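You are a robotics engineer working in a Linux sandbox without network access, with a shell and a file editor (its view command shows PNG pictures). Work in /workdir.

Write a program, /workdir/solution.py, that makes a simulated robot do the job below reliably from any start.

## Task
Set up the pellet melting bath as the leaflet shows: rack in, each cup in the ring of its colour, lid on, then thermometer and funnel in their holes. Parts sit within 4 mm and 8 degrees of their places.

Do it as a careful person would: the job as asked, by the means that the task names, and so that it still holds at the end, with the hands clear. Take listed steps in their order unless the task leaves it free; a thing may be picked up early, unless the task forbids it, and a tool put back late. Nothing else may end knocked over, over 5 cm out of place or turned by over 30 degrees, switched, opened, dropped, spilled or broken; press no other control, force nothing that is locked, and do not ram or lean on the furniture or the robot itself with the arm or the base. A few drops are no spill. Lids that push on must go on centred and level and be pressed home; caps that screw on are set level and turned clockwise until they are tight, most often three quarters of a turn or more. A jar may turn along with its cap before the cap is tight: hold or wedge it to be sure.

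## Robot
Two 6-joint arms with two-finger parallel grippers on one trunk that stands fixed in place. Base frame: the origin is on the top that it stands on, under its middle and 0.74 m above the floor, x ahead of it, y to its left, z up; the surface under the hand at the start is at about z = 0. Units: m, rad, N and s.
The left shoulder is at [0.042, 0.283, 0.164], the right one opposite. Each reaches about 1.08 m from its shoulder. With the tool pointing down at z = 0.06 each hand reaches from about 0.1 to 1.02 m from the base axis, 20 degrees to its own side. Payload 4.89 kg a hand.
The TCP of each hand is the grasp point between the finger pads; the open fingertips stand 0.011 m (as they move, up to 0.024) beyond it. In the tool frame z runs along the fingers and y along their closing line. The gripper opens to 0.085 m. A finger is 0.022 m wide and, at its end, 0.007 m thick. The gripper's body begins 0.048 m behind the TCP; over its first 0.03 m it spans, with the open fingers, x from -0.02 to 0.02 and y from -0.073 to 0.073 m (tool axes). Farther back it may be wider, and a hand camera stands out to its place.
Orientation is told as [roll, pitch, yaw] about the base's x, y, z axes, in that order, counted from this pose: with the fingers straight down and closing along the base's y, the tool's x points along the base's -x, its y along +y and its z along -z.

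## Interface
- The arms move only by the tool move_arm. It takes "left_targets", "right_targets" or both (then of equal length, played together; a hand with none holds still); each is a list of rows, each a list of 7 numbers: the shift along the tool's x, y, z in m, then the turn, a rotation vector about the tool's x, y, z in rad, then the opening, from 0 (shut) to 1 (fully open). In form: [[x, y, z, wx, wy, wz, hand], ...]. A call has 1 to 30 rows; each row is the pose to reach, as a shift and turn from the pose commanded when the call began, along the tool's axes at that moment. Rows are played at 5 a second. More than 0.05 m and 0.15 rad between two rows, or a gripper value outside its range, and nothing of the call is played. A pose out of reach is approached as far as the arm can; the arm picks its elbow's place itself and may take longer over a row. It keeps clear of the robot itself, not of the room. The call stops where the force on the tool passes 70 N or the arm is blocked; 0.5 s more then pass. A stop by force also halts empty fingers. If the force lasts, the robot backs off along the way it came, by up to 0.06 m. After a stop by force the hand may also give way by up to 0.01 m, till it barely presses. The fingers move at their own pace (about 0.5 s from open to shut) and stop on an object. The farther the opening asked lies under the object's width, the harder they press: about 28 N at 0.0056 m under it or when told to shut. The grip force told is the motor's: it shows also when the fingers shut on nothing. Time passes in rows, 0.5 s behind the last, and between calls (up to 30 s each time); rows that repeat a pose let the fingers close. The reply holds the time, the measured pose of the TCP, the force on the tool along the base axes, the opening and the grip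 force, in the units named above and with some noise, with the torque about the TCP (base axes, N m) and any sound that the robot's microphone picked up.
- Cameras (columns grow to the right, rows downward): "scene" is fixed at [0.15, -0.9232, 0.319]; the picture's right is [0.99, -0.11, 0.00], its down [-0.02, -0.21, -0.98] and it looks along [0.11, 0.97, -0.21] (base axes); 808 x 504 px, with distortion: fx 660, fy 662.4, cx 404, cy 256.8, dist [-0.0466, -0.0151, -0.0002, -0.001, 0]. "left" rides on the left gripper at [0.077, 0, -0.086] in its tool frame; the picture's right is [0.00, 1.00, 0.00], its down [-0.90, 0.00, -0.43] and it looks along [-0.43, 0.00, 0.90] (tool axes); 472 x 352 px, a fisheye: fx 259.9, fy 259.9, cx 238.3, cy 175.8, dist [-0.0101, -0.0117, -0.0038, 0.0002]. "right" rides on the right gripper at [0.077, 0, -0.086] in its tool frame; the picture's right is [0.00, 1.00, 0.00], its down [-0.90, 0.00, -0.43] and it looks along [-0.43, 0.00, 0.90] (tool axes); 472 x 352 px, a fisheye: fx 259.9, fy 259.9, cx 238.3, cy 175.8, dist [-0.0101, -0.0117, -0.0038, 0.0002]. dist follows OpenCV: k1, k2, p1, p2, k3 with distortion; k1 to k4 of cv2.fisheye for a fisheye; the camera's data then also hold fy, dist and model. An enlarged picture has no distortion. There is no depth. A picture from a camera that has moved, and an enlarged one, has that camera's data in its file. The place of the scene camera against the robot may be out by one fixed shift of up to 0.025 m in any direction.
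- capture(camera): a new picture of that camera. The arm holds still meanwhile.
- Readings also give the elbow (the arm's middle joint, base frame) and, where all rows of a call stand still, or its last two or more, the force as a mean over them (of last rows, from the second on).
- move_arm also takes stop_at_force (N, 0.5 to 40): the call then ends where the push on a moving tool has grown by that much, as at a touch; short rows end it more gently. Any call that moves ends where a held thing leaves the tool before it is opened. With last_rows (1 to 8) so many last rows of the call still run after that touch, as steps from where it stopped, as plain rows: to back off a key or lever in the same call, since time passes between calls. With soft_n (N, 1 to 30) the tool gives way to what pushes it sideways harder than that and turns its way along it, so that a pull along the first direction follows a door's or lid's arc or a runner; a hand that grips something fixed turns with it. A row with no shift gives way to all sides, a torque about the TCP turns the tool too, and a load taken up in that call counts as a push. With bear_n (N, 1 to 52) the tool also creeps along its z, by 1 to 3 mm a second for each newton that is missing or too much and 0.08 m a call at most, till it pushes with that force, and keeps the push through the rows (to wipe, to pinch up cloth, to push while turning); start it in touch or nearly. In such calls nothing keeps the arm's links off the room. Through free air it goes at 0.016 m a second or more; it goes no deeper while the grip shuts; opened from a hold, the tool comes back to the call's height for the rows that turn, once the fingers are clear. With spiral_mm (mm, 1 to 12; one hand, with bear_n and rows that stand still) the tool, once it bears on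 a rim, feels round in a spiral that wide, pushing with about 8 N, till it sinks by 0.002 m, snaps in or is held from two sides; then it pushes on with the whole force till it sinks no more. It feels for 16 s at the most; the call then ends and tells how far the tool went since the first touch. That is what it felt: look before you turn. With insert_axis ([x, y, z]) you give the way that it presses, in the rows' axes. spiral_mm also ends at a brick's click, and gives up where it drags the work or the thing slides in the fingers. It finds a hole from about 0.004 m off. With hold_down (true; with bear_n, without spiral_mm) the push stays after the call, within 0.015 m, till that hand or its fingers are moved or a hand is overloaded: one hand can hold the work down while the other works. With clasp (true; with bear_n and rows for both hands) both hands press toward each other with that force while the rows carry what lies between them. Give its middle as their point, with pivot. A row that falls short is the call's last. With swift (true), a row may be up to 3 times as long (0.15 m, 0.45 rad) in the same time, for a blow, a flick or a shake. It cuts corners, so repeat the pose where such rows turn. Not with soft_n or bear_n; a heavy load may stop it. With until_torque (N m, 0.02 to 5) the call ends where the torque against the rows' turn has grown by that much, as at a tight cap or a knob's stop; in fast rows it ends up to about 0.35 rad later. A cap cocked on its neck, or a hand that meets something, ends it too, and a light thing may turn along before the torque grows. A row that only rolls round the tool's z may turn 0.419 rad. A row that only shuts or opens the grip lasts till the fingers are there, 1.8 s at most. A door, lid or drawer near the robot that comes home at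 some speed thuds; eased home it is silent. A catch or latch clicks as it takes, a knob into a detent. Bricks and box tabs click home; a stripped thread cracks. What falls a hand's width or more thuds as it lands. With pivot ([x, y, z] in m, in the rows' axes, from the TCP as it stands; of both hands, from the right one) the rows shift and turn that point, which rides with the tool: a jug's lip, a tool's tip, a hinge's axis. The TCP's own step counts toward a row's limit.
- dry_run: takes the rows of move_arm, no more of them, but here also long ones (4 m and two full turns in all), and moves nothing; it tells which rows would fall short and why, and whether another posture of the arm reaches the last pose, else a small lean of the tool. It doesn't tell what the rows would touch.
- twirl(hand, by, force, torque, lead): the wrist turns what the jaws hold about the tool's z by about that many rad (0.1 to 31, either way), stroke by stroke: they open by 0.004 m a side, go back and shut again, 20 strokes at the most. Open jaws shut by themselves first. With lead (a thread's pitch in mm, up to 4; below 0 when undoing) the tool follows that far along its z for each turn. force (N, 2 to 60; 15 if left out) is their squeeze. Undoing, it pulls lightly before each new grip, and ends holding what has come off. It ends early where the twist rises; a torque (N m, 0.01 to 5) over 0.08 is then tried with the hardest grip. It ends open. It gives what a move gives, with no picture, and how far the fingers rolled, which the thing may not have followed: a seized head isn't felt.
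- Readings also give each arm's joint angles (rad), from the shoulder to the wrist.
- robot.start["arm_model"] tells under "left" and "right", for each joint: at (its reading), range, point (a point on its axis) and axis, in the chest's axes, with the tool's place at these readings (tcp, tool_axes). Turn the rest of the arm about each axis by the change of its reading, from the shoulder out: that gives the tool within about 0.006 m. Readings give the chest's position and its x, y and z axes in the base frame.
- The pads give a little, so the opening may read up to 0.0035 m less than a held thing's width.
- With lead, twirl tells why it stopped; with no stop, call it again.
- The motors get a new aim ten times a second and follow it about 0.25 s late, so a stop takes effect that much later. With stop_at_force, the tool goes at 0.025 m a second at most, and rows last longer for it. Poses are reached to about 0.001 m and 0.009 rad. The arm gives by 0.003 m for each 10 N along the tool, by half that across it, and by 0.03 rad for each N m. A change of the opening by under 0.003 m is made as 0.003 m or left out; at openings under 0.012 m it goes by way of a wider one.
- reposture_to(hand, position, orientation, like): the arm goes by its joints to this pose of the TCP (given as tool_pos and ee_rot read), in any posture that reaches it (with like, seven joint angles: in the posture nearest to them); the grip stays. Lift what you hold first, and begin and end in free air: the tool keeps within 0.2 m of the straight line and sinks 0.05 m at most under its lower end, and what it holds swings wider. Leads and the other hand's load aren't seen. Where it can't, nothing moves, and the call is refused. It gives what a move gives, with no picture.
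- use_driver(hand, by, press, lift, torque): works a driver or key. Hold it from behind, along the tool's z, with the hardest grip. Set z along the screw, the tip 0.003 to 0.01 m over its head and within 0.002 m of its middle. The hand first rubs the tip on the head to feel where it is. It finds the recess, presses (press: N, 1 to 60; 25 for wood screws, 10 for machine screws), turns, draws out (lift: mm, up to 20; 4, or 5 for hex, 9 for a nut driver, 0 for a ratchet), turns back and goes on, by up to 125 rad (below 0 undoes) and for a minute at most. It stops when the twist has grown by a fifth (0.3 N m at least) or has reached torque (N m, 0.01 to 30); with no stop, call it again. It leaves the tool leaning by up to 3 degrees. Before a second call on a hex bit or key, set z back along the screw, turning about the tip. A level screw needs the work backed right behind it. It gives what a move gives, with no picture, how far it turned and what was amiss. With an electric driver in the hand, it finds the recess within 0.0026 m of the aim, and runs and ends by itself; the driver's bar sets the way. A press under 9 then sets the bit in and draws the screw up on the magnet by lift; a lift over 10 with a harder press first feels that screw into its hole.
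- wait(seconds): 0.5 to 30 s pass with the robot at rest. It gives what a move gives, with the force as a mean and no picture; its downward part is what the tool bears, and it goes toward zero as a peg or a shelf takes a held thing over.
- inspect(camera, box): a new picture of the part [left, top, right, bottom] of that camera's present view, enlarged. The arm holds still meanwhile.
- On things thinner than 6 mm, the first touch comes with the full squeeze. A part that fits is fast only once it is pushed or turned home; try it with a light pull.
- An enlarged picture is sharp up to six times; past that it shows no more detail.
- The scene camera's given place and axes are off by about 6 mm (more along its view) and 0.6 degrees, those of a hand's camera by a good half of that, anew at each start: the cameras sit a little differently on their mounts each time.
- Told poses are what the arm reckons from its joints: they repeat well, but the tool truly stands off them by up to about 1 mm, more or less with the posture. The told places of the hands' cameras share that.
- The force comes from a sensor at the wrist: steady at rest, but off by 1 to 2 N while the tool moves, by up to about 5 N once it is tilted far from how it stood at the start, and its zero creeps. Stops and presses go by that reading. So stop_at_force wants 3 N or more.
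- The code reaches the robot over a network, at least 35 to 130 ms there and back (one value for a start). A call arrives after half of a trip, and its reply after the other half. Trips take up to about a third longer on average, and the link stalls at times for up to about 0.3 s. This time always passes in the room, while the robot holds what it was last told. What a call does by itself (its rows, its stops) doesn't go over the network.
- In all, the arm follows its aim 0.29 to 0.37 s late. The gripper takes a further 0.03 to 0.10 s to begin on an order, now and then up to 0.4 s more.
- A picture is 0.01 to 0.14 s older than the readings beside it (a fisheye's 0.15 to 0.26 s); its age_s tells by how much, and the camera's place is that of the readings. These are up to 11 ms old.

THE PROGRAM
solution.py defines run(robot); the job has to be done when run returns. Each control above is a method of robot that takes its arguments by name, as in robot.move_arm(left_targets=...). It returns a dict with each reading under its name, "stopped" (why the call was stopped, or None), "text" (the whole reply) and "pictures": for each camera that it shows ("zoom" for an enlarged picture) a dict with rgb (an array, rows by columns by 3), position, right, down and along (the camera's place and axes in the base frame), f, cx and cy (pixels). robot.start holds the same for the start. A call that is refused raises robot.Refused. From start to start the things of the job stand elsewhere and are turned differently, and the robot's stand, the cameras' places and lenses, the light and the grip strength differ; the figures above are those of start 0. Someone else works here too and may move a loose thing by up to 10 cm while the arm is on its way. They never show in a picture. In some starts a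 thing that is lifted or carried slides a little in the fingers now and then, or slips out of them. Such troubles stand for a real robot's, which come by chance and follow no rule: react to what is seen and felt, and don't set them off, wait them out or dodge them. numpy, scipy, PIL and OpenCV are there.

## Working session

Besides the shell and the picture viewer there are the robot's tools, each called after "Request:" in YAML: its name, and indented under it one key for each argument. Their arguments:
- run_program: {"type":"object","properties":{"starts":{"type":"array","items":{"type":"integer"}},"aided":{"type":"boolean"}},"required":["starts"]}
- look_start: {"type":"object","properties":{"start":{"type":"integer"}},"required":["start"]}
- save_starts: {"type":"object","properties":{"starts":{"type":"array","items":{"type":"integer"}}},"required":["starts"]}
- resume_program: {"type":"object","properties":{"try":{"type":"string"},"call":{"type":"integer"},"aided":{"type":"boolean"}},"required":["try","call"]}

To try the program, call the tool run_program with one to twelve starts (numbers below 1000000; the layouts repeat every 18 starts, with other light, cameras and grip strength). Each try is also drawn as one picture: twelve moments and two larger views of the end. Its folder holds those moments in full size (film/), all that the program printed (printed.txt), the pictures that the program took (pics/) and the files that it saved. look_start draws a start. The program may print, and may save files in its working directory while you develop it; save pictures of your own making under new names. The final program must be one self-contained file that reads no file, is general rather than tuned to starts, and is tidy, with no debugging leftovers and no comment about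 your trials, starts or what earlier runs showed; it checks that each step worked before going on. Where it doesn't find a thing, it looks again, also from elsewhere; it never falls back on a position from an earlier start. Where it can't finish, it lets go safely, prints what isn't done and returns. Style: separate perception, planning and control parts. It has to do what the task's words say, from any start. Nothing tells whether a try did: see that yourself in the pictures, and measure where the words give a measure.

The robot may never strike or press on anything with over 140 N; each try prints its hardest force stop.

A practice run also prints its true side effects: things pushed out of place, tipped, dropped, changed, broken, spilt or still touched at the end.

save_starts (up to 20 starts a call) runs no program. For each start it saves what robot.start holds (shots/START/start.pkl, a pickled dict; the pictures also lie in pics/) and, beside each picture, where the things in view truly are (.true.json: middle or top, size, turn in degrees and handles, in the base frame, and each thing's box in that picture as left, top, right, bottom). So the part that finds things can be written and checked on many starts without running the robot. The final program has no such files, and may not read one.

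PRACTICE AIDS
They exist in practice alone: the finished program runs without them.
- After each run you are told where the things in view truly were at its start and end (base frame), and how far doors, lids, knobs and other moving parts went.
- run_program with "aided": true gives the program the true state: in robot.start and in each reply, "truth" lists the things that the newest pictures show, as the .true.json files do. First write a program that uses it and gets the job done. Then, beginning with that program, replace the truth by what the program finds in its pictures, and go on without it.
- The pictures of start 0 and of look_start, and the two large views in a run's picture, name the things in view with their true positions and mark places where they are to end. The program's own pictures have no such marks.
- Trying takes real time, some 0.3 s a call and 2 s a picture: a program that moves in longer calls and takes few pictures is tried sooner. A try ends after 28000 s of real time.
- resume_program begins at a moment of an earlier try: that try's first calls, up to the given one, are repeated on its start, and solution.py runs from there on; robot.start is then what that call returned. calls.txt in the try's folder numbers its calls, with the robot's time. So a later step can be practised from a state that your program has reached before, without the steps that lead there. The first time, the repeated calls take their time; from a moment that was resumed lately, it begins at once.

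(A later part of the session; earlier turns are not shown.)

```bash
cd /workdir && cat src/00_head.py src/10_outline.py src/12_things.py src/13_seats.py
```

```text
"""Set up the pellet melting bath: rack, four cups, lid, thermometer, funnel.

The file has five parts:
  models      the shapes of the things and of the robot
  perception  finds things in the hand cameras' pictures by fitting their outlines
  planning    chooses grasps, viewpoints and paths that keep clear of everything
  control     moves the arms and carries out picks and placements
  job         the order of the steps, with a check after each of them

Poses are 4 x 4 matrices in the base frame; lengths are in metres.
"""
import re
from collections import namedtuple
from contextlib import suppress
from functools import cache
from itertools import chain, combinations, product

import cv2
import numpy as np
from scipy import ndimage
from scipy.spatial.transform import Rotation

MM = 0.001
DEG = np.pi / 180
UP = np.array([0.0, 0.0, 1.0])
HANDS = ("left", "right")


def other_hand(hand):
    return HANDS[1 - HANDS.index(hand)]


def unit(v):
    v = np.asarray(v, float)
    return v / np.maximum(np.linalg.norm(v, axis=-1, keepdims=True), 1e-12)


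def turn(vector):
    return Rotation.from_rotvec(vector).as_matrix()


def turn_vector(matrix):
    return Rotation.from_matrix(matrix).as_rotvec()


def pose_of(position=(0, 0, 0), axes=np.eye(3)):
    pose = np.eye(4)
    pose[:3, :3], pose[:3, 3] = axes, position
    return pose


def level_pose(position, yaw=0.0):
    return pose_of(position, turn(yaw * UP))


def inverse(pose):
    return pose_of(-pose[:3, :3].T @ pose[:3, 3], pose[:3, :3].T)


def apply(pose, points):
    return np.asarray(points, float) @ pose[:3, :3].T + pose[:3, 3]


def shifted(pose, shift):
    return pose_of(pose[:3, 3] + shift, pose[:3, :3])


def turned(pose, vector, about):
    """The pose after a turn about a point."""
    rotation = turn(vector)
    return pose_of(about + rotation @ (pose[:3, 3] - about), rotation @ pose[:3, :3])


def blend(a, b, share):
    """The pose at a share of the way from a to b."""
    rotation = turn(share * turn_vector(a[:3, :3].T @ b[:3, :3]))
    return pose_of(a[:3, 3] + share * (b - a)[:3, 3], a[:3, :3] @ rotation)


def swing(a, b):
    """Rotation vector of the shortest turn from direction a to direction b."""
    axis = np.cross(a, b)
    if np.linalg.norm(axis) < 1e-9:
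        axis = np.cross(a, (0.6, 0.64, 0.48))
    return unit(axis) * angle_between(a, b)


def angle_between(a, b):
    return float(np.arctan2(np.linalg.norm(np.cross(a, b)), np.dot(a, b)))


def heading(angle):
    return np.array([np.cos(angle), np.sin(angle), 0.0])


def yaw_of(pose):
    return float(np.arctan2(pose[1, 0], pose[0, 0]))


def tilt_of(pose):
    return angle_between(pose[:3, 2], UP)


def wrap(angle):
    return (angle + np.pi) % (2 * np.pi) - np.pi


def grid_of(*axes):
    return np.stack(np.meshgrid(*axes, indexing="ij"), -1)


def span(limit, step):
    """From -limit to limit millimetres, in metres."""
    return np.arange(-limit, limit + step / 2, step) * MM


def tool_axes(roll, pitch, yaw):
    """The tool's axes for an orientation as the robot tells it."""
    return Rotation.from_euler("xyz", (roll, pitch, yaw)).as_matrix() @ np.diag([-1.0, 1.0, -1.0])


# ======================================================================================
# Models
# ======================================================================================

# Hue (degrees), saturation and brightness (the table has 1) of each paint, each as the
# four corners of a trapezoid.
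ANY = (-999, -998, 998, 999)
PAINTS = {
    "green": ((48, 56, 85, 100), (0.22, 0.42, 2, 3), (0.10, 0.2, 9, 10)),
    "red": ((-25, -15, 6, 12), (0.25, 0.48, 2, 3), (0.15, 0.3, 9, 10)),
    "orange": ((0, 7, 20, 25), (0.35, 0.58, 2, 3), (0.35, 0.65, 9, 10)),
    "blue": ((190, 200, 225, 240), (0.30, 0.55, 2, 3), (0.08, 0.2, 9, 10)),
    "yellow": ((30, 36, 50, 57), (0.50, 0.70, 2, 3), (0.20, 0.4, 9, 10)),
    "brown": ((2, 11, 27, 34), (0.22, 0.42, 2, 3), (0.08, 0.16, 0.8, 1.15)),
    "wood": ((18, 25, 42, 50), (0.15, 0.28, 0.7, 0.85), (0.30, 0.55, 9, 10)),
    "black": (ANY, (-2, -1, 0.3, 0.55), (-2, -1, 0.42, 0.7)),
    "white": (ANY, (-2, -1, 0.17, 0.32), (0.75, 1.25, 9, 10)),
    "pale": (ANY, (-2, -1, 0.33, 0.5), (0.45, 0.75, 9, 10)),
    "steel": (ANY, ANY, ANY),
    "plain": (ANY, ANY, ANY),
}
PAINT_INDEX = {name: i for i, name in enumerate(PAINTS)}
# How much it speaks against an edge that its paint goes on beyond it; greys are found all over the room.
EXCLUSIVE = np.array([{"black": 0.4, "white": 0.5, "pale": 0.1, "steel": 0.2, "plain": 0.2}.get(name, 0.8)
                      for name in PAINTS])

# Points on edges, each with the edge's direction, its outer side and the paint inside it.
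Outline = namedtuple("Outline", "points along outward paint")


def outline_of(points, along, outward, paint):
    points = np.asarray(points, float)
    return Outline(points, np.broadcast_to(along, points.shape), np.broadcast_to(outward, points.shape),
                   np.full(len(points), PAINT_INDEX[paint]))


def joined(*outlines):
    return Outline(*(np.concatenate(field) for field in zip(*outlines)))


def subset(outline, keep):
    return Outline(*(field[keep] for field in outline))


def circle(centre, radius, paint, count=32, hole=False):
    angles = (np.arange(count) + 0.5) * 2 * np.pi / count
    radial = np.stack([np.cos(angles), np.sin(angles), 0 * angles], 1)
    return outline_of(centre + radius * radial, np.cross(UP, radial), -radial if hole else radial, paint)


def line(a, b, outward, paint, step):
    a, b = np.array(a, float), np.array(b, float)
    count = max(2, round(np.linalg.norm(b - a) / step))
    shares = (np.arange(count)[:, None] + 0.5) / count
    return outline_of(a + shares * (b - a), unit(b - a), outward, paint)


def rounded_box(centre, half_x, half_y, corner, paint, step=8 * MM):
    pieces = []
    arc = circle((0, 0, 0), corner, paint, 16)
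    x, y = half_x - corner, half_y - corner
    pieces.append(arc._replace(points=arc.points + np.sign(arc.points) * (x, y, 0)))
    for s in (-1, 1):
        pieces.append(line((-x, s * half_y, 0), (x, s * half_y, 0), (0, s, 0), paint, step))
        pieces.append(line((s * half_x, -y, 0), (s * half_x, y, 0), (s, 0, 0), paint, step))
    whole = joined(*pieces)
    return whole._replace(points=whole.points + centre)


class Lathe:
    """A solid of revolution about z, given as (radius, height, paint) from the bottom up.

    The paint is that of the face above the corner; None leaves that face's edges out.
    """

    def __init__(self, *profile):
        self.corners = np.array([p[:2] for p in profile], float) * MM
        self.paints = [p[2] for p in profile]
        steps = np.diff(self.corners, axis=0)
        self.normals = unit(np.stack([steps[:, 1], -steps[:, 0]], 1))

    def silhouette(self, eye):
        """The outline of the solid as seen from eye."""
        pieces = []
        reach, side = max(np.hypot(*eye[:2]), 1e-9), np.arctan2(eye[1], eye[0])
        for i, (n_r, n_z) in enumerate(self.normals):
            (r0, z0), (r1, z1), paint = self.corners[i], self.corners[i + 1], self.paints[i]
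            if paint is None:
                continue
            cosine = (r0 - n_z * (eye[2] - z0) / n_r) / reach if abs(n_r) > 0.1 else 2
            if abs(cosine) < 0.97 and abs(z1 - z0) > 2 * MM:
                for s in (-1, 1):
                    out = heading(side + s * np.arccos(cosine))
                    pieces.append(line(r0 * out + z0 * UP, r1 * out + z1 * UP, n_r * out + n_z * UP,
                                       paint, 2.5 * MM))
            m_r, m_z = self.normals[i - 1]
            if i > 0 and m_r * n_z - m_z * n_r > 0:
                ring = circle((0, 0, z0), r0, paint, int(np.clip(r0 / 0.4 / MM, 16, 48)))
                ahead, above = ring.outward @ eye - r0, eye[2] - z0
                lower_shows, upper_shows = m_r * ahead + m_z * above > 0, n_r * ahead + n_z * above > 0
                ring = ring._replace(outward=ring.outward * (m_r + n_r) + UP * (m_z + n_z),
                                     paint=np.where(lower_shows, PAINT_INDEX[self.paints[i - 1] or paint], ring.paint))
                pieces.append(subset(ring, lower_shows != upper_shows))
        whole = joined(*pieces)
        return subset(whole, ~self.blocks(whole.points + 0.7 * MM * unit(whole.outward), eye))

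    def blocks(self, points, eye, start=-0.1):
        """Which of the sight lines through the points pass through the solid."""
        spans = np.arange(start, 0.1, 2.5 * MM)[:, None, None]
        samples = points + spans * unit(eye - points)
        radii = np.interp(samples[..., 2], self.corners[:, 1], self.corners[:, 0], 0, 0)
        return (np.hypot(samples[..., 0], samples[..., 1]) < radii).any(0)


# An upright prism with rounded corners, hollow if it has a wall.
Solid = namedtuple("Solid", "pose half corner wall")


def block(centre, half, corner=0, wall=0, axes=np.eye(3)):
    """A solid from measures in millimetres."""
    return Solid(pose_of(np.multiply(centre, MM), axes), np.multiply(half, MM), corner * MM, wall * MM)


def rod(radius, bottom, top, x=0, y=0):
    return block((x, y, (bottom + top) / 2), (radius, radius, (top - bottom) / 2), radius)


def placed(solids, pose):
    return [solid._replace(pose=pose @ solid.pose) for solid in solids]


class Obstacles:
    """Solids, stacked so that many points can be measured against them at once."""

    def __init__(self, solids):
        self.poses, self.halves, self.corners, self.walls = (np.array(field, float) for field in zip(*solids))

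    def distances(self, points, among=slice(None)):
        """Signed distances of the points, one row for each solid."""
        poses, corner, wall = self.poses[among], self.corners[among, None], self.walls[among, None]
        local = np.abs((points - poses[:, None, :3, 3]) @ poses[:, :3, :3]) - self.halves[among, None]
        x, y, z = local[..., 0] + corner, local[..., 1] + corner, local[..., 2]
        side = np.hypot(np.maximum(x, 0), np.maximum(y, 0)) + np.minimum(np.maximum(x, y), 0) - corner
        side = np.where(wall > 0, np.abs(side + wall / 2) - wall / 2, side)
        return np.hypot(np.maximum(side, 0), np.maximum(z, 0)) + np.minimum(np.maximum(side, z), 0)

    def clearances(self, points, limit=0.05):
        """How far each point is from the nearest solid, up to a limit."""
        points = np.atleast_2d(points)
        centre = (points.min(0) + points.max(0)) / 2
        near = self.distances(centre)[:, 0] < np.linalg.norm(points - centre, axis=1).max() + limit
        return self.distances(points, near).min(0, initial=limit)

    def hide(self, points, eye):
        """Which of the points are hidden from the eye."""
        hidden = np.zeros(len(points), bool)
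        centre = points.mean(0)
        shares = np.linspace(0, 1, 20)[:, None]
        spreads = np.linalg.norm(points - centre, axis=1).max() * (1 - shares[:, 0]) + 15 * MM
        near = (self.distances(centre + shares * (eye - centre)) < spreads).any(1)
        if not near.any():
            return hidden
        lengths, gone = np.linalg.norm(eye - points, axis=1), np.full(len(points), 3 * MM)
        for least in np.linspace(1.5, 5, 24) * MM:
            going = ~hidden & (gone < lengths)
            if going.any():
                along = points[going] + (gone / lengths)[going, None] * (eye - points[going])
                gaps = self.distances(along, near).min(0, initial=1.0)
                hidden[going] = gaps < -0.3 * MM
                gone[going] += np.maximum(gaps, least)
        return hidden


def skin_of(solids):
    """Points on the surfaces of solids."""
    points = []
    for solid in solids:
        x, y, z = solid.half
        rim = (circle((0, 0, 0), x, "plain", 16) if solid.corner >= max(x, y)
               else rounded_box((0, 0, 0), x, y, solid.corner, "plain", 20 * MM)).points
        points += [apply(solid.pose, rim + height * UP) for height in np.linspace(-z, z, 2 + int(z / 8 / MM))]
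    return np.vstack(points)


class Model:
    """A thing's shape in its own frame: z up from its foot, x along its length.

    mark is the patch of paint that it is looked for by: paint, height of its middle, radius.
    A round thing is the same at every turn about z; a filled one shows pellets at its top.
    """

    def __init__(self, solids, edges=(), lathe=None, mark=None, round_=False, filled=False):
        self.solids, self.edges, self.lathe, self.round, self.filled = solids, edges, lathe, round_, filled
        self.body, self.skin = Obstacles(solids), skin_of(solids)
        self.paint, height, radius = mark or ("plain", 0, 0)
        self.mark, self.mark_radius = height * MM * UP, radius * MM

    def outline(self, eye):
        """Its edges as seen from eye. The fixed ones lie on faces that look up; faint ones need a steep view."""
        facing = [edge for edge in self.edges if not self.round
                  or unit(eye - edge.points[0])[2] > (0.3 if edge.paint[0] == PAINT_INDEX["plain"] else 0.03)]
        return joined(*facing, *([self.lathe.silhouette(eye)] if self.lathe else []))


def at(x=0, y=0, z=0):
    return np.array([x, y, z]) * MM


TABLE = block((500, 0, -50), (900, 1500, 50))
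BOARD_TOP = 9 * MM
BOARD = Model(
    [block((0, -36, -4.5), (360, 110, 4.5)), block((-252.5, -108, 35), (66.5, 16, 35), 5)],
    [rounded_box(at(0, -36), 360 * MM, 110 * MM, 1 * MM, "wood", 20 * MM),
     rounded_box(at(-252.5, -108, 70), 66.4 * MM, 16 * MM, 5 * MM, "plain")])
# In the board's frame: the wall behind it; beyond its right end another kit's board, with the space
# over its far part and its leaflet to keep out of.
WALL = block((0, 430, 500), (1500, 50, 520))
NEXT_BOARD = block((692, -17, -4.5), (300, 130, 4.5))
NEXT_KIT = [block((770, -17, 35), (250, 130, 35)), block((720, 250, 130), (300, 140, 140))]

BATH = Model(
    [block((0, 0, 24), (98, 64, 24), 26, 4), block((0, 0, 3.5), (98, 64, 3.5), 26)],
    [rounded_box(at(z=48), 93.9 * MM, 59.9 * MM, 22.2 * MM, "green"),
     rounded_box(at(z=48), 97.85 * MM, 63.85 * MM, 26.2 * MM, "white")],
    mark=("green", 30, 55))

LEAFLET = Model(
    [block((0, -19, 132), (210, 153, 3), axes=turn((60.3 * DEG, 0, 0))), block((0, 60, 100), (210, 38, 100))],
    [line(at(-210, -96, 1), at(210, -96, 1), (0, -1, -1), "white", 8 * MM)]
    + [line(at(s * 210, -96, 1), at(s * 210, 55, 265), (s, 0, 0), "white", 12 * MM) for s in (-1, 1)])

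# The thermometer's end is at -x, the funnel's at +x, as the leaflet shows them from left to right.
RINGS = {"yellow": at(-36, 27), "black": at(36, 27), "white": at(-36, -27), "brown": at(36, -27)}
RING_PAINTS = {"yellow": "wood", "black": "plain", "white": "plain", "brown": "plain"}
RACK_PLATE = 29.5 * MM
RACK = Model(
    [block((0, 0, 28), (91, 57, 1.5), 19), rod(7, 29, 68)]
    + [rod(3, 0, 27, x, y) for x, y in product((-78, 78), (-44, 44))],
    [circle(RINGS[colour] + RACK_PLATE * UP, 25.65 * MM, paint, 28) for colour, paint in RING_PAINTS.items()]
    + [circle(at(-76, 0, 29.5), 5.75 * MM, "plain", 14), circle(at(76, 0, 29.5), 9.25 * MM, "plain", 18),
       rounded_box(at(z=29.5), 91 * MM, 56.9 * MM, 19.2 * MM, "plain", 12 * MM)],
    Lathe((0, 29.5, None), (7, 29.5, "red"), (7, 66.5, "red"), (5.5, 68, "red"), (0, 68, None)),
    mark=("red", 54, 9))

LID_TOP = 43.5 * MM
HOLES = {"thermometer": at(-76, 0, 43.5), "funnel": at(76, 0, 43.5)}
LID = Model(
    [block((0, 0, 26), (98, 64, 17.5), 26), block((0, 0, 5), (103, 69, 5), 31), rod(11, 43, 65)],
    [circle(HOLES["thermometer"], 11.2 * MM, "orange"), circle(HOLES["thermometer"], 5.3 * MM, "orange", 16, True),
     circle(HOLES["funnel"], 14.8 * MM, "blue"), circle(HOLES["funnel"], 8.9 * MM, "blue", 16, True),
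     rounded_box(at(z=43.5), 97 * MM, 63 * MM, 25.4 * MM, "white", 12 * MM)],
    Lathe((0, 43.5, None), (11, 43.5, "green"), (11, 64, "green"), (10, 65, "green"), (0, 65, None)),
    mark=("green", 58, 12))

STEM_WIDTH = 4.25 * MM
THERMOMETER = Model(
    [rod(2.2, 0, 66), rod(8, 66, 86), rod(19, 86, 97)],
    [circle(at(z=97), 17.3 * MM, "white", 40), circle(at(z=97.5), 1.8 * MM, "plain", 10)],
    lathe=Lathe((0, 0, None), (1.1, 0.6, "plain"), (2.1, 2.4, "plain"), (2.1, 4.3, "steel"), (2.1, 66, "orange"),
                (8, 66, "orange"), (8, 86, "orange"), (17, 86, "orange"), (19, 88, "orange"),
                (19, 95.5, "orange"), (17.5, 97, "white"), (0, 97, None)),
    mark=("orange", 87, 15), round_=True)

FUNNEL = Model(
    [rod(6, 0, 58), rod(14, 58, 66), rod(21, 66, 75), rod(25, 75, 94)],
    [circle(at(z=94), 23.6 * MM, "plain", 28, hole=True)],
    lathe=Lathe((0, 0, "blue"), (5.2, 0, "blue"), (6.1, 3.5, "blue"), (6.1, 58, "blue"), (12, 58, "blue"),
                (12, 61, "blue"), (25, 80, "blue"), (25, 94, "blue"), (0, 94, None)),
    mark=("blue", 83, 23), round_=True)


def cup_model(colour):
    paint = "pale" if colour == "white" else colour
    return Model([rod(19, 0, 60)], [circle(at(z=60), 17.6 * MM, "plain", 20, hole=True)],
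                 lathe=Lathe((0, 0, paint), (16, 0, paint), (19, 4.5, paint), (19, 60, paint), (0, 60, None)),
                 mark=(colour, 32, 22), round_=True, filled=True)


CUPS = {f"{colour} cup": colour for colour in RINGS}
MODELS = {"bath": BATH, "board": BOARD, "leaflet": LEAFLET, "rack": RACK, "lid": LID,
          "thermometer": THERMOMETER, "funnel": FUNNEL, **{name: cup_model(c) for name, c in CUPS.items()}}
PARTS = ["rack", *CUPS, "lid", "thermometer", "funnel"]


# Where each part belongs: what carries it, and its pose there.
BATH_FLOOR = 7 * MM
LID_FOOT = 41.5 * MM
SEATS = {"rack": ("bath", pose_of(BATH_FLOOR * UP)),
         **{name: ("rack", pose_of(RINGS[colour])) for name, colour in CUPS.items()},
         "lid": ("bath", pose_of(LID_FOOT * UP)),
         "thermometer": ("lid", pose_of(HOLES["thermometer"] - 66 * MM * UP)),
         "funnel": ("lid", pose_of(HOLES["funnel"] - 58 * MM * UP))}
# The direction of the thermometer's needle in the lid's frame, as the leaflet shows it.
NEEDLE = 168 * DEG
# How far above its seat a part is when it begins to enter it.
ENTRIES = {"rack": 41 * MM, "lid": 9 * MM, "thermometer": 66 * MM, "funnel": 58 * MM,
           **{name: 31 * MM for name in CUPS}}
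# The holes of the holder on the board.
STORES = {"thermometer": pose_of(at(-300, -108, 4)), "funnel": pose_of(at(-205, -108, 12))}
# The tilt at which a round part lies on its side.
LYING = {"thermometer": 79.3 * DEG, "funnel": 76.2 * DEG, **{name: 90 * DEG for name in CUPS}}

# A place to grip a part, in millimetres: how high on its axis, how wide it is there, how far the
# fingertips may reach past it; and how much worse it is than the best one.
Grip = namedtuple("Grip", "height width past cost")
GRIPS = {"rack": [Grip(55, 14, 13, 0)], "lid": [Grip(56, 22, 8, 0)],
         "thermometer": [Grip(91.5, 38, 9, 0), Grip(91.5, 38, 5, 0.3), Grip(73, 16, 7, 0.4), Grip(73, 16, 3.5, 0.7),
                         Grip(52, 5, 5, 0.8), Grip(52, 5, 2.5, 1.1), Grip(38, 5, 2.5, 1.2), Grip(24, 5, 2.5, 1.4)],
         "funnel": [Grip(87, 50, 11, 0), Grip(42, 12, 7, 0.6), Grip(42, 12, 3.5, 0.9), Grip(22, 12, 3.5, 1.2)],
         **{name: [Grip(48, 38, 10, 0), Grip(30, 38, 9, 0.5), Grip(57, 38, 4, 1), Grip(10, 38, 4, 1.1)]
            for name in CUPS}}
# Grips with the pads on faces that look along the axis, to get a lying part out of a corner.
END_GRIPS = {"thermometer": [Grip(91.5, 11, -10, 1.5)],
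             **{name: [Grip(30, 60, 9, 1.2), Grip(30, 60, -4, 1.8)] for name in CUPS}}
```

```bash
cd /workdir && cat src/14_robot.py src/20_view.py
```

```text
FULL_OPENING = 0.085
CAMERA_IN_TOOL = pose_of((0.077, 0, -0.086), np.array([[0, 1, 0], [-0.902, 0, -0.432], [-0.432, 0, 0.902]]).T)


def fingertip_depth(opening):
    """How far the fingertips stand beyond the TCP."""
    return np.sqrt(0.0575 ** 2 - (opening / 2 - 0.0057) ** 2) - 0.033


def lofted(near, far, step):
    """Points on a body between two rectangles, each given as (x0, x1, y0, y1, z) in millimetres."""
    near, far = np.array(near, float), np.array(far, float)
    sizes = near[1] - near[0], max(near[3] - near[2], far[3] - far[2]), abs(far[4] - near[4])
    shares = np.stack(np.meshgrid(*[np.linspace(0, 1, 2 + int(size / step)) for size in sizes]), -1).reshape(-1, 3)
    a, b, c = shares[(np.abs(shares - 0.5) > 0.499).any(1)].T
    x0, x1, y0, y1, z = (near + c[:, None] * (far - near)).T
    return np.stack([x0 + a * (x1 - x0), y0 + b * (y1 - y0), z], 1) * MM


def finger_pieces(opening):
    """The fingers, their links and the palm, as convex sets of points in the tool frame."""
    face, tip = opening / 2 / MM, fingertip_depth(opening) / MM
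    finger = [
        lofted((-11, 11, face, face + 7.5, tip), (-11, 11, face, face + 13.5, tip - 7), 5),
        lofted((-11, 11, face, face + 13.5, tip - 7), (-11, 11, face, face + 14, tip - 38), 7),
        lofted((-14, 14, face + 1, face + 16, tip - 38), (-14.5, 14.5, face, face + 32, tip - 48), 10),
        lofted((-14.5, 14.5, face, face + 32, tip - 48), (-17, 17, 30, 66 + face / 10, tip - 100), 14),
        lofted((-14, 14, face, face + 14, tip - 44), (-19.5, 19.5, 7, 20, -80), 15)]
    palm = lofted((-17, 17, -22, 22, -48), (-20, 20, -44, 44, -95), 18)
    return finger + [piece * (1, -1, 1) for piece in finger] + [palm]


HAND_BODY = np.vstack([
    skin_of([rod(39, -145, -95)]),
    lofted((-57, -33, -17, 17, -80), (-57, -33, -17, 17, -126), 15),
    lofted((62, 92, -16, 16, -81), (66, 99, -16, 16, -121), 12),
    lofted((38, 66, -8, 8, -100), (38, 66, -8, 8, -128), 15)])


@cache
def hand_skin(opening):
    return np.vstack([HAND_BODY, *finger_pieces(opening)])


def capsule(a, b, radius):
    """A solid round the line from a to b that reaches radius past both."""
    length = np.linalg.norm(b - a)
    return Solid(pose_of((a + b) / 2, turn(swing(UP, unit(b - a)))),
                 np.array([radius, radius, length / 2 + radius]), radius, 0)


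# The trunk between the arms: its foot, its bracket and the mast that leans back from it.
TRUNK = [rod(48, 0, 70), block((-10, 0, 85), (75, 30, 20)), capsule(at(10, 0, 100), at(-220, 0, 800), 30 * MM)]


class ArmModel:
    """Kinematics of one arm in its elbow-up posture. Joint vectors hold the six joints that move."""

    UPPER, FORE, OFFSET, WRIST, TOOL = 0.425, 0.392, 0.134, 0.100, 0.242

    def __init__(self, model, chest):
        self.base = np.add(model["point"][0], chest)
        self.side = np.sign(model["axis"][0][2])
        self.limits = np.delete(model["range"], 2, 0) + (0.06, -0.06)
        # Near a stretched elbow or a straight wrist the joints would race.
        self.limits[2, 0], self.limits[4] = 0.29, (0.36, np.pi - 0.36)

    def frames(self, q):
        """The normal of the arm's plane, elbow, forearm's end, wrist link's direction, tool pose."""
        out = heading(self.side * q[0])
        normal = np.array([-out[1], out[0], 0])
        upper, fore, link, ahead = (np.sin(a) * out + np.cos(a) * UP for a in (
            q[1], q[1] + q[2], q[1] + q[2] - q[3] + np.pi / 2, q[1] + q[2] - q[3] + np.pi))
        elbow = self.base + self.UPPER * upper
        end = elbow + self.FORE * fore
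        z = np.sin(q[4]) * ahead + np.cos(q[4]) * self.side * normal
        x = -link * np.cos(q[5]) - self.side * np.cross(z, link) * np.sin(q[5])
        tcp = end + self.side * self.OFFSET * normal + self.WRIST * link + self.TOOL * z
        return self.side * normal, elbow, end, link, pose_of(tcp, np.stack([x, np.cross(z, x), z], 1))

    def tool(self, q):
        return self.frames(q)[-1]

    def solve(self, pose):
        """The joints for a tool pose, or None where it is out of reach or near a singular posture."""
        x, z = pose[:3, 0], pose[:3, 2]
        wrist = pose[:3, 3] - self.TOOL * z - self.base
        distance = np.hypot(*wrist[:2])
        if distance < self.OFFSET + 0.035:
            return None
        bearing = np.arctan2(wrist[1], wrist[0]) - self.side * np.arcsin(self.OFFSET / distance)
        out = heading(bearing)
        normal = np.array([-out[1], out[0], 0])
        q5 = np.arccos(np.clip(self.side * z @ normal, -1, 1))
        link = unit(np.cross(z, normal))
        ahead, height = (wrist - self.WRIST * link) @ out, (wrist - self.WRIST * link)[2]
        cosine = (ahead ** 2 + height ** 2 - self.UPPER ** 2 - self.FORE ** 2) / (2 * self.UPPER * self.FORE)
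        if abs(cosine) > 1:
            return None
        q3 = np.arccos(cosine)
        q2 = np.arctan2(ahead, height) - np.arctan2(self.FORE * np.sin(q3), self.UPPER + self.FORE * cosine)
        q4 = q2 + q3 + wrap(np.pi / 2 - np.arctan2(link @ out, link[2]))
        q6 = np.arctan2(-self.side * x @ np.cross(z, link), -x @ link)
        q = np.array([self.side * bearing, q2, q3, q4, q5, q6])
        return q if np.all((q > self.limits[:, 0]) & (q < self.limits[:, 1])) else None

    def relaxed(self, q):
        """The tool pose of the nearest posture that is safely within the limits."""
        return self.tool(np.clip(q, self.limits[:, 0] + 0.03, self.limits[:, 1] - 0.03))

    @staticmethod
    def strain(q):
        """How awkward a posture is: turned far across to the other side, or with the wrist wound up."""
        return 0.6 * max(0.0, q[0] - 0.7) + 0.6 * abs(np.cos(q[4])) ** 2 + 0.03 * q[5] ** 2

    def links(self, q):
        """The links as (end, end, radius), from the shoulder's housing to the wrist."""
        side, elbow, end, link, tool = self.frames(q)
        offset, z = self.OFFSET * side, tool[:3, 2]
        wrist = end + offset + self.WRIST * link
        return [(self.base, self.base + 0.15 * side, 0.062), (self.base + offset, elbow + offset, 0.052),
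                (elbow + 0.15 * side, elbow, 0.062), (elbow, end, 0.042), (end - 0.02 * side, end + offset, 0.042),
                (end + offset - 0.02 * link, wrist, 0.042), (wrist - 0.02 * z, wrist + 0.07 * z, 0.042)]

    def stand(self):
        x, y = self.base[:2] / MM
        return [rod(77, 0, 50, x, y), rod(63, 0, 230, x, y)]

    def solids(self, q, with_hand=True):
        hand = [block((20, 0, -110), (80, 42, 35)), block((0, 0, -35), (22, 75, 58))] if with_hand else []
        return self.stand() + [capsule(*link) for link in self.links(q)] + placed(hand, self.tool(q))


# ======================================================================================
# Perception
# ======================================================================================

def pixels_of(picture, local):
    """Where points in a camera's own frame show in its picture."""
    if picture.get("model") == "fisheye":
        radius = np.maximum(np.hypot(local[..., 0], local[..., 1]), 1e-9)
        angle = np.minimum(np.arctan2(radius, local[..., 2]), 1.3)
        scale = angle * np.polyval([*picture["dist"][::-1], 1], angle ** 2) / radius
    else:
        scale = 1 / np.maximum(local[..., 2], 1e-6)
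    focal = picture["f"], picture.get("fy", picture["f"])
    return local[..., :2] * scale[..., None] * focal + (picture["cx"], picture["cy"])


class Camera:
    """A hand's camera and what is learnt about it: how it really sits, and its colour cast."""

    def __init__(self, picture):
        self.lens = picture
        self.mount = np.eye(4)
        self.grey = np.full(3, 128.0)

    def box_around(self, tool, points):
        """A square part of the picture that holds the points; None if it would be most of the picture."""
        pixels = pixels_of(self.lens, apply(inverse(tool @ CAMERA_IN_TOOL @ self.mount), points))
        size = np.array(self.lens["rgb"].shape[1::-1])
        low, high = np.clip(pixels.min(0) - 14, 0, size), np.clip(pixels.max(0) + 14, 0, size)
        side = max(*(high - low), size[0] / 6)
        corner = np.clip((low + high - side) / 2, 0, size - side)
        return [int(v) for v in (*corner, *(corner + side))] if side < 0.85 * size[1] else None

    def balance(self, views):
        """Take the colour of the table, the commonest grey in wide views, as the standard."""
        pixels = np.vstack([cv2.blur(view.picture["rgb"], (5, 5))[view.free > 0] for view in views]).astype(float)
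        pixels = pixels[(pixels.max(1) > 35) & (pixels.max(1) < 240)]
        cast = np.ones(3)
        for limit in (0.35, 0.2, 0.12):
            even = pixels / cast
            grey = pixels[np.ptp(even, axis=1) < limit * even.max(1)]
            cast = np.median(grey / grey.mean(1, keepdims=True), 0)
        self.grey = cast * np.percentile(grey.mean(1), 40)


def paint_share(hsv, paint):
    """How well colours match a paint, from 0 to 1."""
    share = 1.0
    for k, (a, b, c, d) in enumerate(PAINTS[paint]):
        x = hsv[..., k]
        share = share * np.clip(np.minimum((x - a) / (b - a), (d - x) / (d - c)), 0, 1)
    return share


class View:
    """One picture, with the means to look up points of the room in it."""

    def __init__(self, picture, camera, opening, arms):
        self.picture, self.camera, self.opening, self.arms = picture, camera, opening, arms
        axes = np.stack([picture[k] for k in ("right", "down", "along")], 1)
        self.told = pose_of(picture["position"], Rotation.from_matrix(axes).as_matrix())
        self.fisheye = picture.get("model") == "fisheye"
        self.size = picture["rgb"].shape[1::-1]
        self.develop()

    def develop(self):
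        """Take out the colour cast; keep colours for edge finding and the paints' shares."""
        raw = cv2.GaussianBlur(self.picture["rgb"].astype(np.float32), (0, 0), 0.7)
        glare = np.clip((raw.min(2, keepdims=True) - 215) / 30, 0, 1)
        rgb = raw / self.camera.grey.astype(np.float32)
        self.rgb = rgb + glare * (rgb.mean(2, keepdims=True) - rgb)
        hsv = cv2.cvtColor(self.rgb, cv2.COLOR_RGB2HSV)
        hsv[..., 0] -= 360 * (hsv[..., 0] > 300)
        hsv[..., 1] *= hsv[..., 2] / (hsv[..., 2] + 0.04)
        self.shares = np.stack([paint_share(hsv, paint) for paint in PAINTS], 2).astype(np.float32)
        self.free = self.clear_of_fingers()

    def clear_of_fingers(self):
        """The pixels that show the room: not the hand itself, the frame's edge or the lens's dark corners."""
        free = np.zeros(self.size[::-1], np.uint8)
        free[1:-1, 1:-1] = 1
        if self.fisheye:
            rows, columns = np.indices(free.shape)
            free[np.hypot(columns - self.picture["cx"], rows - self.picture["cy"]) > self.picture["f"]] = 0
        tool = self.told @ inverse(CAMERA_IN_TOOL)
        for piece in finger_pieces(self.opening):
            pixels = np.clip(self.project(apply(tool, piece)), -9999, 9999).astype(np.int32)
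            cv2.fillConvexPoly(free, cv2.convexHull(pixels), 0)
        return cv2.erode(free, np.ones((5, 5), np.uint8))

    @property
    def pose(self):
        return self.told @ self.camera.mount

    @property
    def eye(self):
        return self.pose[:3, 3]

    def project(self, points):
        return pixels_of(self.picture, apply(inverse(self.pose), points))

    def cells(self, points):
        """Row and column of the pixel that shows each point."""
        pixels = np.clip(np.rint(self.project(points)), 0, np.subtract(self.size, 1)).astype(int)
        return pixels[..., 1], pixels[..., 0]

    def sees(self, points):
        return self.free[self.cells(points)] > 0

    def colours(self, points):
        pixels = self.project(points).astype(np.float32)
        flat = pixels.reshape(-1, pixels.shape[-2], 2)
        found = cv2.remap(self.rgb, flat, None, cv2.INTER_CUBIC, borderMode=cv2.BORDER_REPLICATE)
        return found.reshape(*pixels.shape[:-1], 3)

    def pixel_size(self, point):
        return float(np.linalg.norm(point - self.eye)) / self.picture["f"]


def colour_step(a, b):
    """How much two colours differ, relative to their brightness; hue counts double."""
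    change = a - b
    grey = change.mean(-1, keepdims=True)
    size = np.sqrt(grey[..., 0] ** 2 + 4 * ((change - grey) ** 2).mean(-1))
    return size / (0.25 + 0.375 * (a + b).mean(-1))


def edge_evidence(step, inside, outside, paint):
    """From 0 to 1: is there an edge, and does the right paint end at it?"""
    match = 0.12 + 0.88 * inside * (1 - EXCLUSIVE[paint] * outside)
    return step ** 2 / (step ** 2 + 0.1 ** 2) * match


def seen_outline(model, pose, view):
    """A model's outline in the base frame; outward is square to the edge and to the sight line."""
    local = model.outline(apply(inverse(pose), view.eye))
    points, along = apply(pose, local.points), local.along @ pose[:3, :3].T
    across = unit(np.cross(along, points - view.eye))
    side = np.sign(np.sum(across * (local.outward @ pose[:3, :3].T), 1))
    return Outline(points, along, across * side[:, None], local.paint)


def edge_profiles(view, outline, count, step):
    """Slope of the colour and evidence of an edge at count steps to both sides of an outline."""
    pixel = view.pixel_size(outline.points.mean(0))
    gap = int(np.clip(round(1.5 * pixel / step), 1, 3))
    offsets = np.arange(-count - 2 * gap, count + 2 * gap + 1) * step
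    samples = outline.points[:, None] + offsets[:, None] * outline.outward[:, None]
    colours = sum(view.colours(samples + k * pixel * outline.along[:, None]) for k in (-1.5, 0, 1.5)) / 3
    shares = view.shares[(*view.cells(samples), outline.paint[:, None])]

    def near(values, shift):
        return values[:, 2 * gap + shift:len(offsets) - 2 * gap + shift]

    slope = np.linalg.norm(near(colours, 1) - near(colours, -1), axis=-1)
    inside = np.maximum(near(shares, -gap), near(shares, -2 * gap))
    return slope, edge_evidence(colour_step(near(colours, -gap), near(colours, gap)), inside,
                                near(shares, 2 * gap), outline.paint[:, None])


def find_edges(view, outline, reach):
    """Search across an outline for its edges: how far out each lies, and its evidence."""
    step = max(0.5 * view.pixel_size(outline.points.mean(0)), reach / 16)
    count = max(round(reach / step), 3)
    slope, evidence = edge_profiles(view, outline, count, step)
    stem = outline.paint == PAINT_INDEX["steel"]
    if stem.any():
        # The shiny stem has streaks, so an edge of it counts only together with the opposite one.
        opposite = subset(outline._replace(points=outline.points - STEM_WIDTH * outline.outward), stem)
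        far_slope, far_evidence = edge_profiles(view, opposite, count, step)
        slope[stem], evidence[stem] = np.sqrt(slope[stem] * far_slope), np.sqrt(evidence[stem] * far_evidence)
    evidence[:, [0, -1]] = 0
    evidence[:, 1:-1] *= (slope[:, 1:-1] >= slope[:, :-2]) & (slope[:, 1:-1] > slope[:, 2:])
    places = np.arange(-count, count + 1)
    merit = evidence * (0.5 + 0.5 * slope / (slope.max(1, keepdims=True) + 1e-9))
    best = np.clip(np.argmax(merit * np.exp(-0.7 * (places / count) ** 2), 1), 1, 2 * count - 1)
    rows = np.arange(len(best))
    before, peak, after = (slope[rows, best + k] for k in (-1, 0, 1))
    fraction = np.clip(0.5 * (after - before) / np.maximum(2 * peak - before - after, 1e-9), -0.5, 0.5)
    return (places[best] + fraction) * step, evidence[rows, best]


def visible_outline(model, pose, view, others=None):
    outline = seen_outline(model, pose, view)
    outline = subset(outline, view.sees(outline.points))
    for obstacles in (others, view.arms):
        if obstacles and len(outline.points):
            outline = subset(outline, ~obstacles.hide(outline.points, view.eye))
    return outline


def visible_share(model, pose, view, others):
    return len(visible_outline(model, pose, view, others).points) / len(seen_outline(model, pose, view).points)


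def lever_rows(outline, about):
    return np.hstack([outline.outward, np.cross(outline.points - about, outline.outward)])


def edge_weights(view, outline, evidence):
    """Neighbouring edges share their errors, so a picture counts as a limited number of them."""
    error = 0.3 * view.pixel_size(outline.points.mean(0)) + 0.1 * MM
    return evidence / error ** 2 * min(1.0, 40 / len(evidence))


def solve_robustly(rows, offsets, weights, scale, prior, pull):
    """Least squares that discounts stray edges; the prior draws the answer toward pull."""
    answer = np.zeros(rows.shape[1])
    for _ in range(4):
        trust = weights / (1 + ((offsets - rows @ answer) / scale) ** 2) ** 2
        answer = np.linalg.solve(rows.T @ (rows * trust[:, None]) + prior,
                                 rows.T @ (trust * offsets) + prior @ pull)
    return answer


def doubt(shift, turn_, axes=np.eye(3)):
    """A prior from the spreads of a pose along and about some axes, in millimetres and degrees."""
    prior = np.zeros((6, 6))
    for part, spread in ((slice(0, 3), np.multiply(shift, MM)), (slice(3, 6), np.multiply(turn_, DEG))):
        prior[part, part] = axes @ np.diag(np.ones(3) / spread ** 2) @ axes.T
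    return prior


def pose_gap(pose, wanted, centre):
    """Shift of a thing's point and turn that take it from pose to wanted."""
    return np.r_[apply(wanted, centre) - apply(pose, centre), turn_vector(wanted[:3, :3] @ pose[:3, :3].T)]


def stepped(pose, step, centre):
    return shifted(turned(pose, step[3:6], apply(pose, centre)), step[:3])


def fit_pose(model, start, views, prior, reach, others=None, expected=None):
    """Lay a model on the pictures' edges, searching ever nearer to its outline."""
    pose, expected = start, start if expected is None else expected
    finest = max(0.8 * MM, 1.5 * min(view.pixel_size(start[:3, 3]) for view in views))
    for reach in np.r_[np.geomspace(max(reach, finest), finest, 7), finest]:
        equations = []
        for view in views:
            outline = visible_outline(model, pose, view, others)
            if len(outline.points) >= 8:
                offsets, evidence = find_edges(view, outline, reach)
                equations.append((lever_rows(outline, apply(pose, model.mark)), offsets,
                                  edge_weights(view, outline, evidence)))
        if not equations:
            break
        step = solve_robustly(*map(np.concatenate, zip(*equations)), reach, prior,
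                              pose_gap(pose, expected, model.mark))
        pose = stepped(pose, step, model.mark)
    return pose


def graininess(view, pose, height, others):
    """From 0 to 1: how much a cup's end at that height looks like pellets. None if the view doesn't tell."""
    centre, outward = apply(pose, height * UP), pose[:3, 2] * (1 if height else -1)
    if (unit(view.eye - centre) @ outward < 0.4 or view.pixel_size(centre) > 1.1 * MM or not view.sees(centre)
            or any(obstacles.hide(centre[None], view.eye)[0] for obstacles in (others, view.arms) if obstacles)):
        return None
    grey = view.colours(apply(pose, grid_of(span(10, 0.7), span(10, 0.7), [height])[:, :, 0])).mean(2)
    bumps = cv2.GaussianBlur(grey, (0, 0), 0.8) - cv2.GaussianBlur(grey, (0, 0), 3)
    return float(np.clip(np.median(np.abs(bumps)) / (0.1 + grey.mean()) / 0.04, 0, 1))


def filling_match(pose, views, others):
    """From 0.5 to 1: pellets should show at a cup's top, and none at its foot."""
    tops, feet = ([grain for grain in (graininess(view, pose, height, others) for view in views) if grain is not None]
                  for height in (60 * MM, 0))
    return 1 - 0.5 * max(1 - max(tops, default=1), min(feet, default=0))


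def needle_direction(view, pose):
    """Where the needle of an upright thermometer points: the darkest ray on its dial. None if none stands out."""
    angles = np.arange(360) * DEG
    rays = np.array([[at(radius, aside) @ turn(-angle * UP) for radius in range(3, 15)]
                     for aside in np.arange(-1, 1.1, 0.25) for angle in angles])
    green = view.colours(apply(pose, at(z=97.3)) + rays)[..., 1].mean(1)
    return angles[green.argmin() % 360] if green.min() < 0.8 * np.median(green) else None


def agreement(model, pose, views, others=None):
    """From 0 to 1: how much of the model's outline the pictures bear out. None if it isn't in view."""
    total = count = 0
    for view in views:
        outline = visible_outline(model, pose, view, others)
        if len(outline.points) >= 8:
            slack = 0.5 * MM + view.pixel_size(pose[:3, 3])
            offsets, evidence = find_edges(view, outline, 1.5 * slack)
            total += np.sum(evidence * np.exp(-0.5 * (offsets / slack) ** 2))
            count += max(len(offsets), 30)
    return total / count * (filling_match(pose, views, others) if model.filled else 1) if count else None


def calibrate(camera, views, bath):
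    """Find how a camera sits on its hand from views of the bath; returns the bath's pose."""
    prior = np.zeros((12, 12))
    prior[:6, :6], prior[6:, 6:] = doubt((20, 20, 1), (0.2, 0.2, 10)), doubt((3, 3, 4), 0.3)
    expected = level_pose((*bath[:2, 3], BOARD_TOP), yaw_of(bath))
    for reach in np.array([12, 9, 7, 5, 4, 3, 2, 1.5, 1.2, 1.2]) * MM:
        equations = []
        for view in views:
            outline = visible_outline(BATH, bath, view)
            if reach > 3.5 * MM:
                outline = subset(outline, outline.paint == PAINT_INDEX["green"])
            if len(outline.points) >= 8:
                offsets, evidence = find_edges(view, outline, reach)
                moved = lever_rows(outline, view.eye).reshape(-1, 2, 3) @ view.pose[:3, :3]
                equations.append((np.hstack([lever_rows(outline, apply(bath, BATH.mark)), -moved.reshape(-1, 6)]),
                                  offsets, edge_weights(view, outline, evidence)))
        pull = np.r_[pose_gap(bath, expected, BATH.mark), -camera.mount[:3, 3], -turn_vector(camera.mount[:3, :3])]
        step = solve_robustly(*map(np.concatenate, zip(*equations)), reach, prior, pull)
        bath = stepped(bath, step, BATH.mark)
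        camera.mount = camera.mount @ pose_of(step[6:9], turn(step[9:]))
    return bath
```

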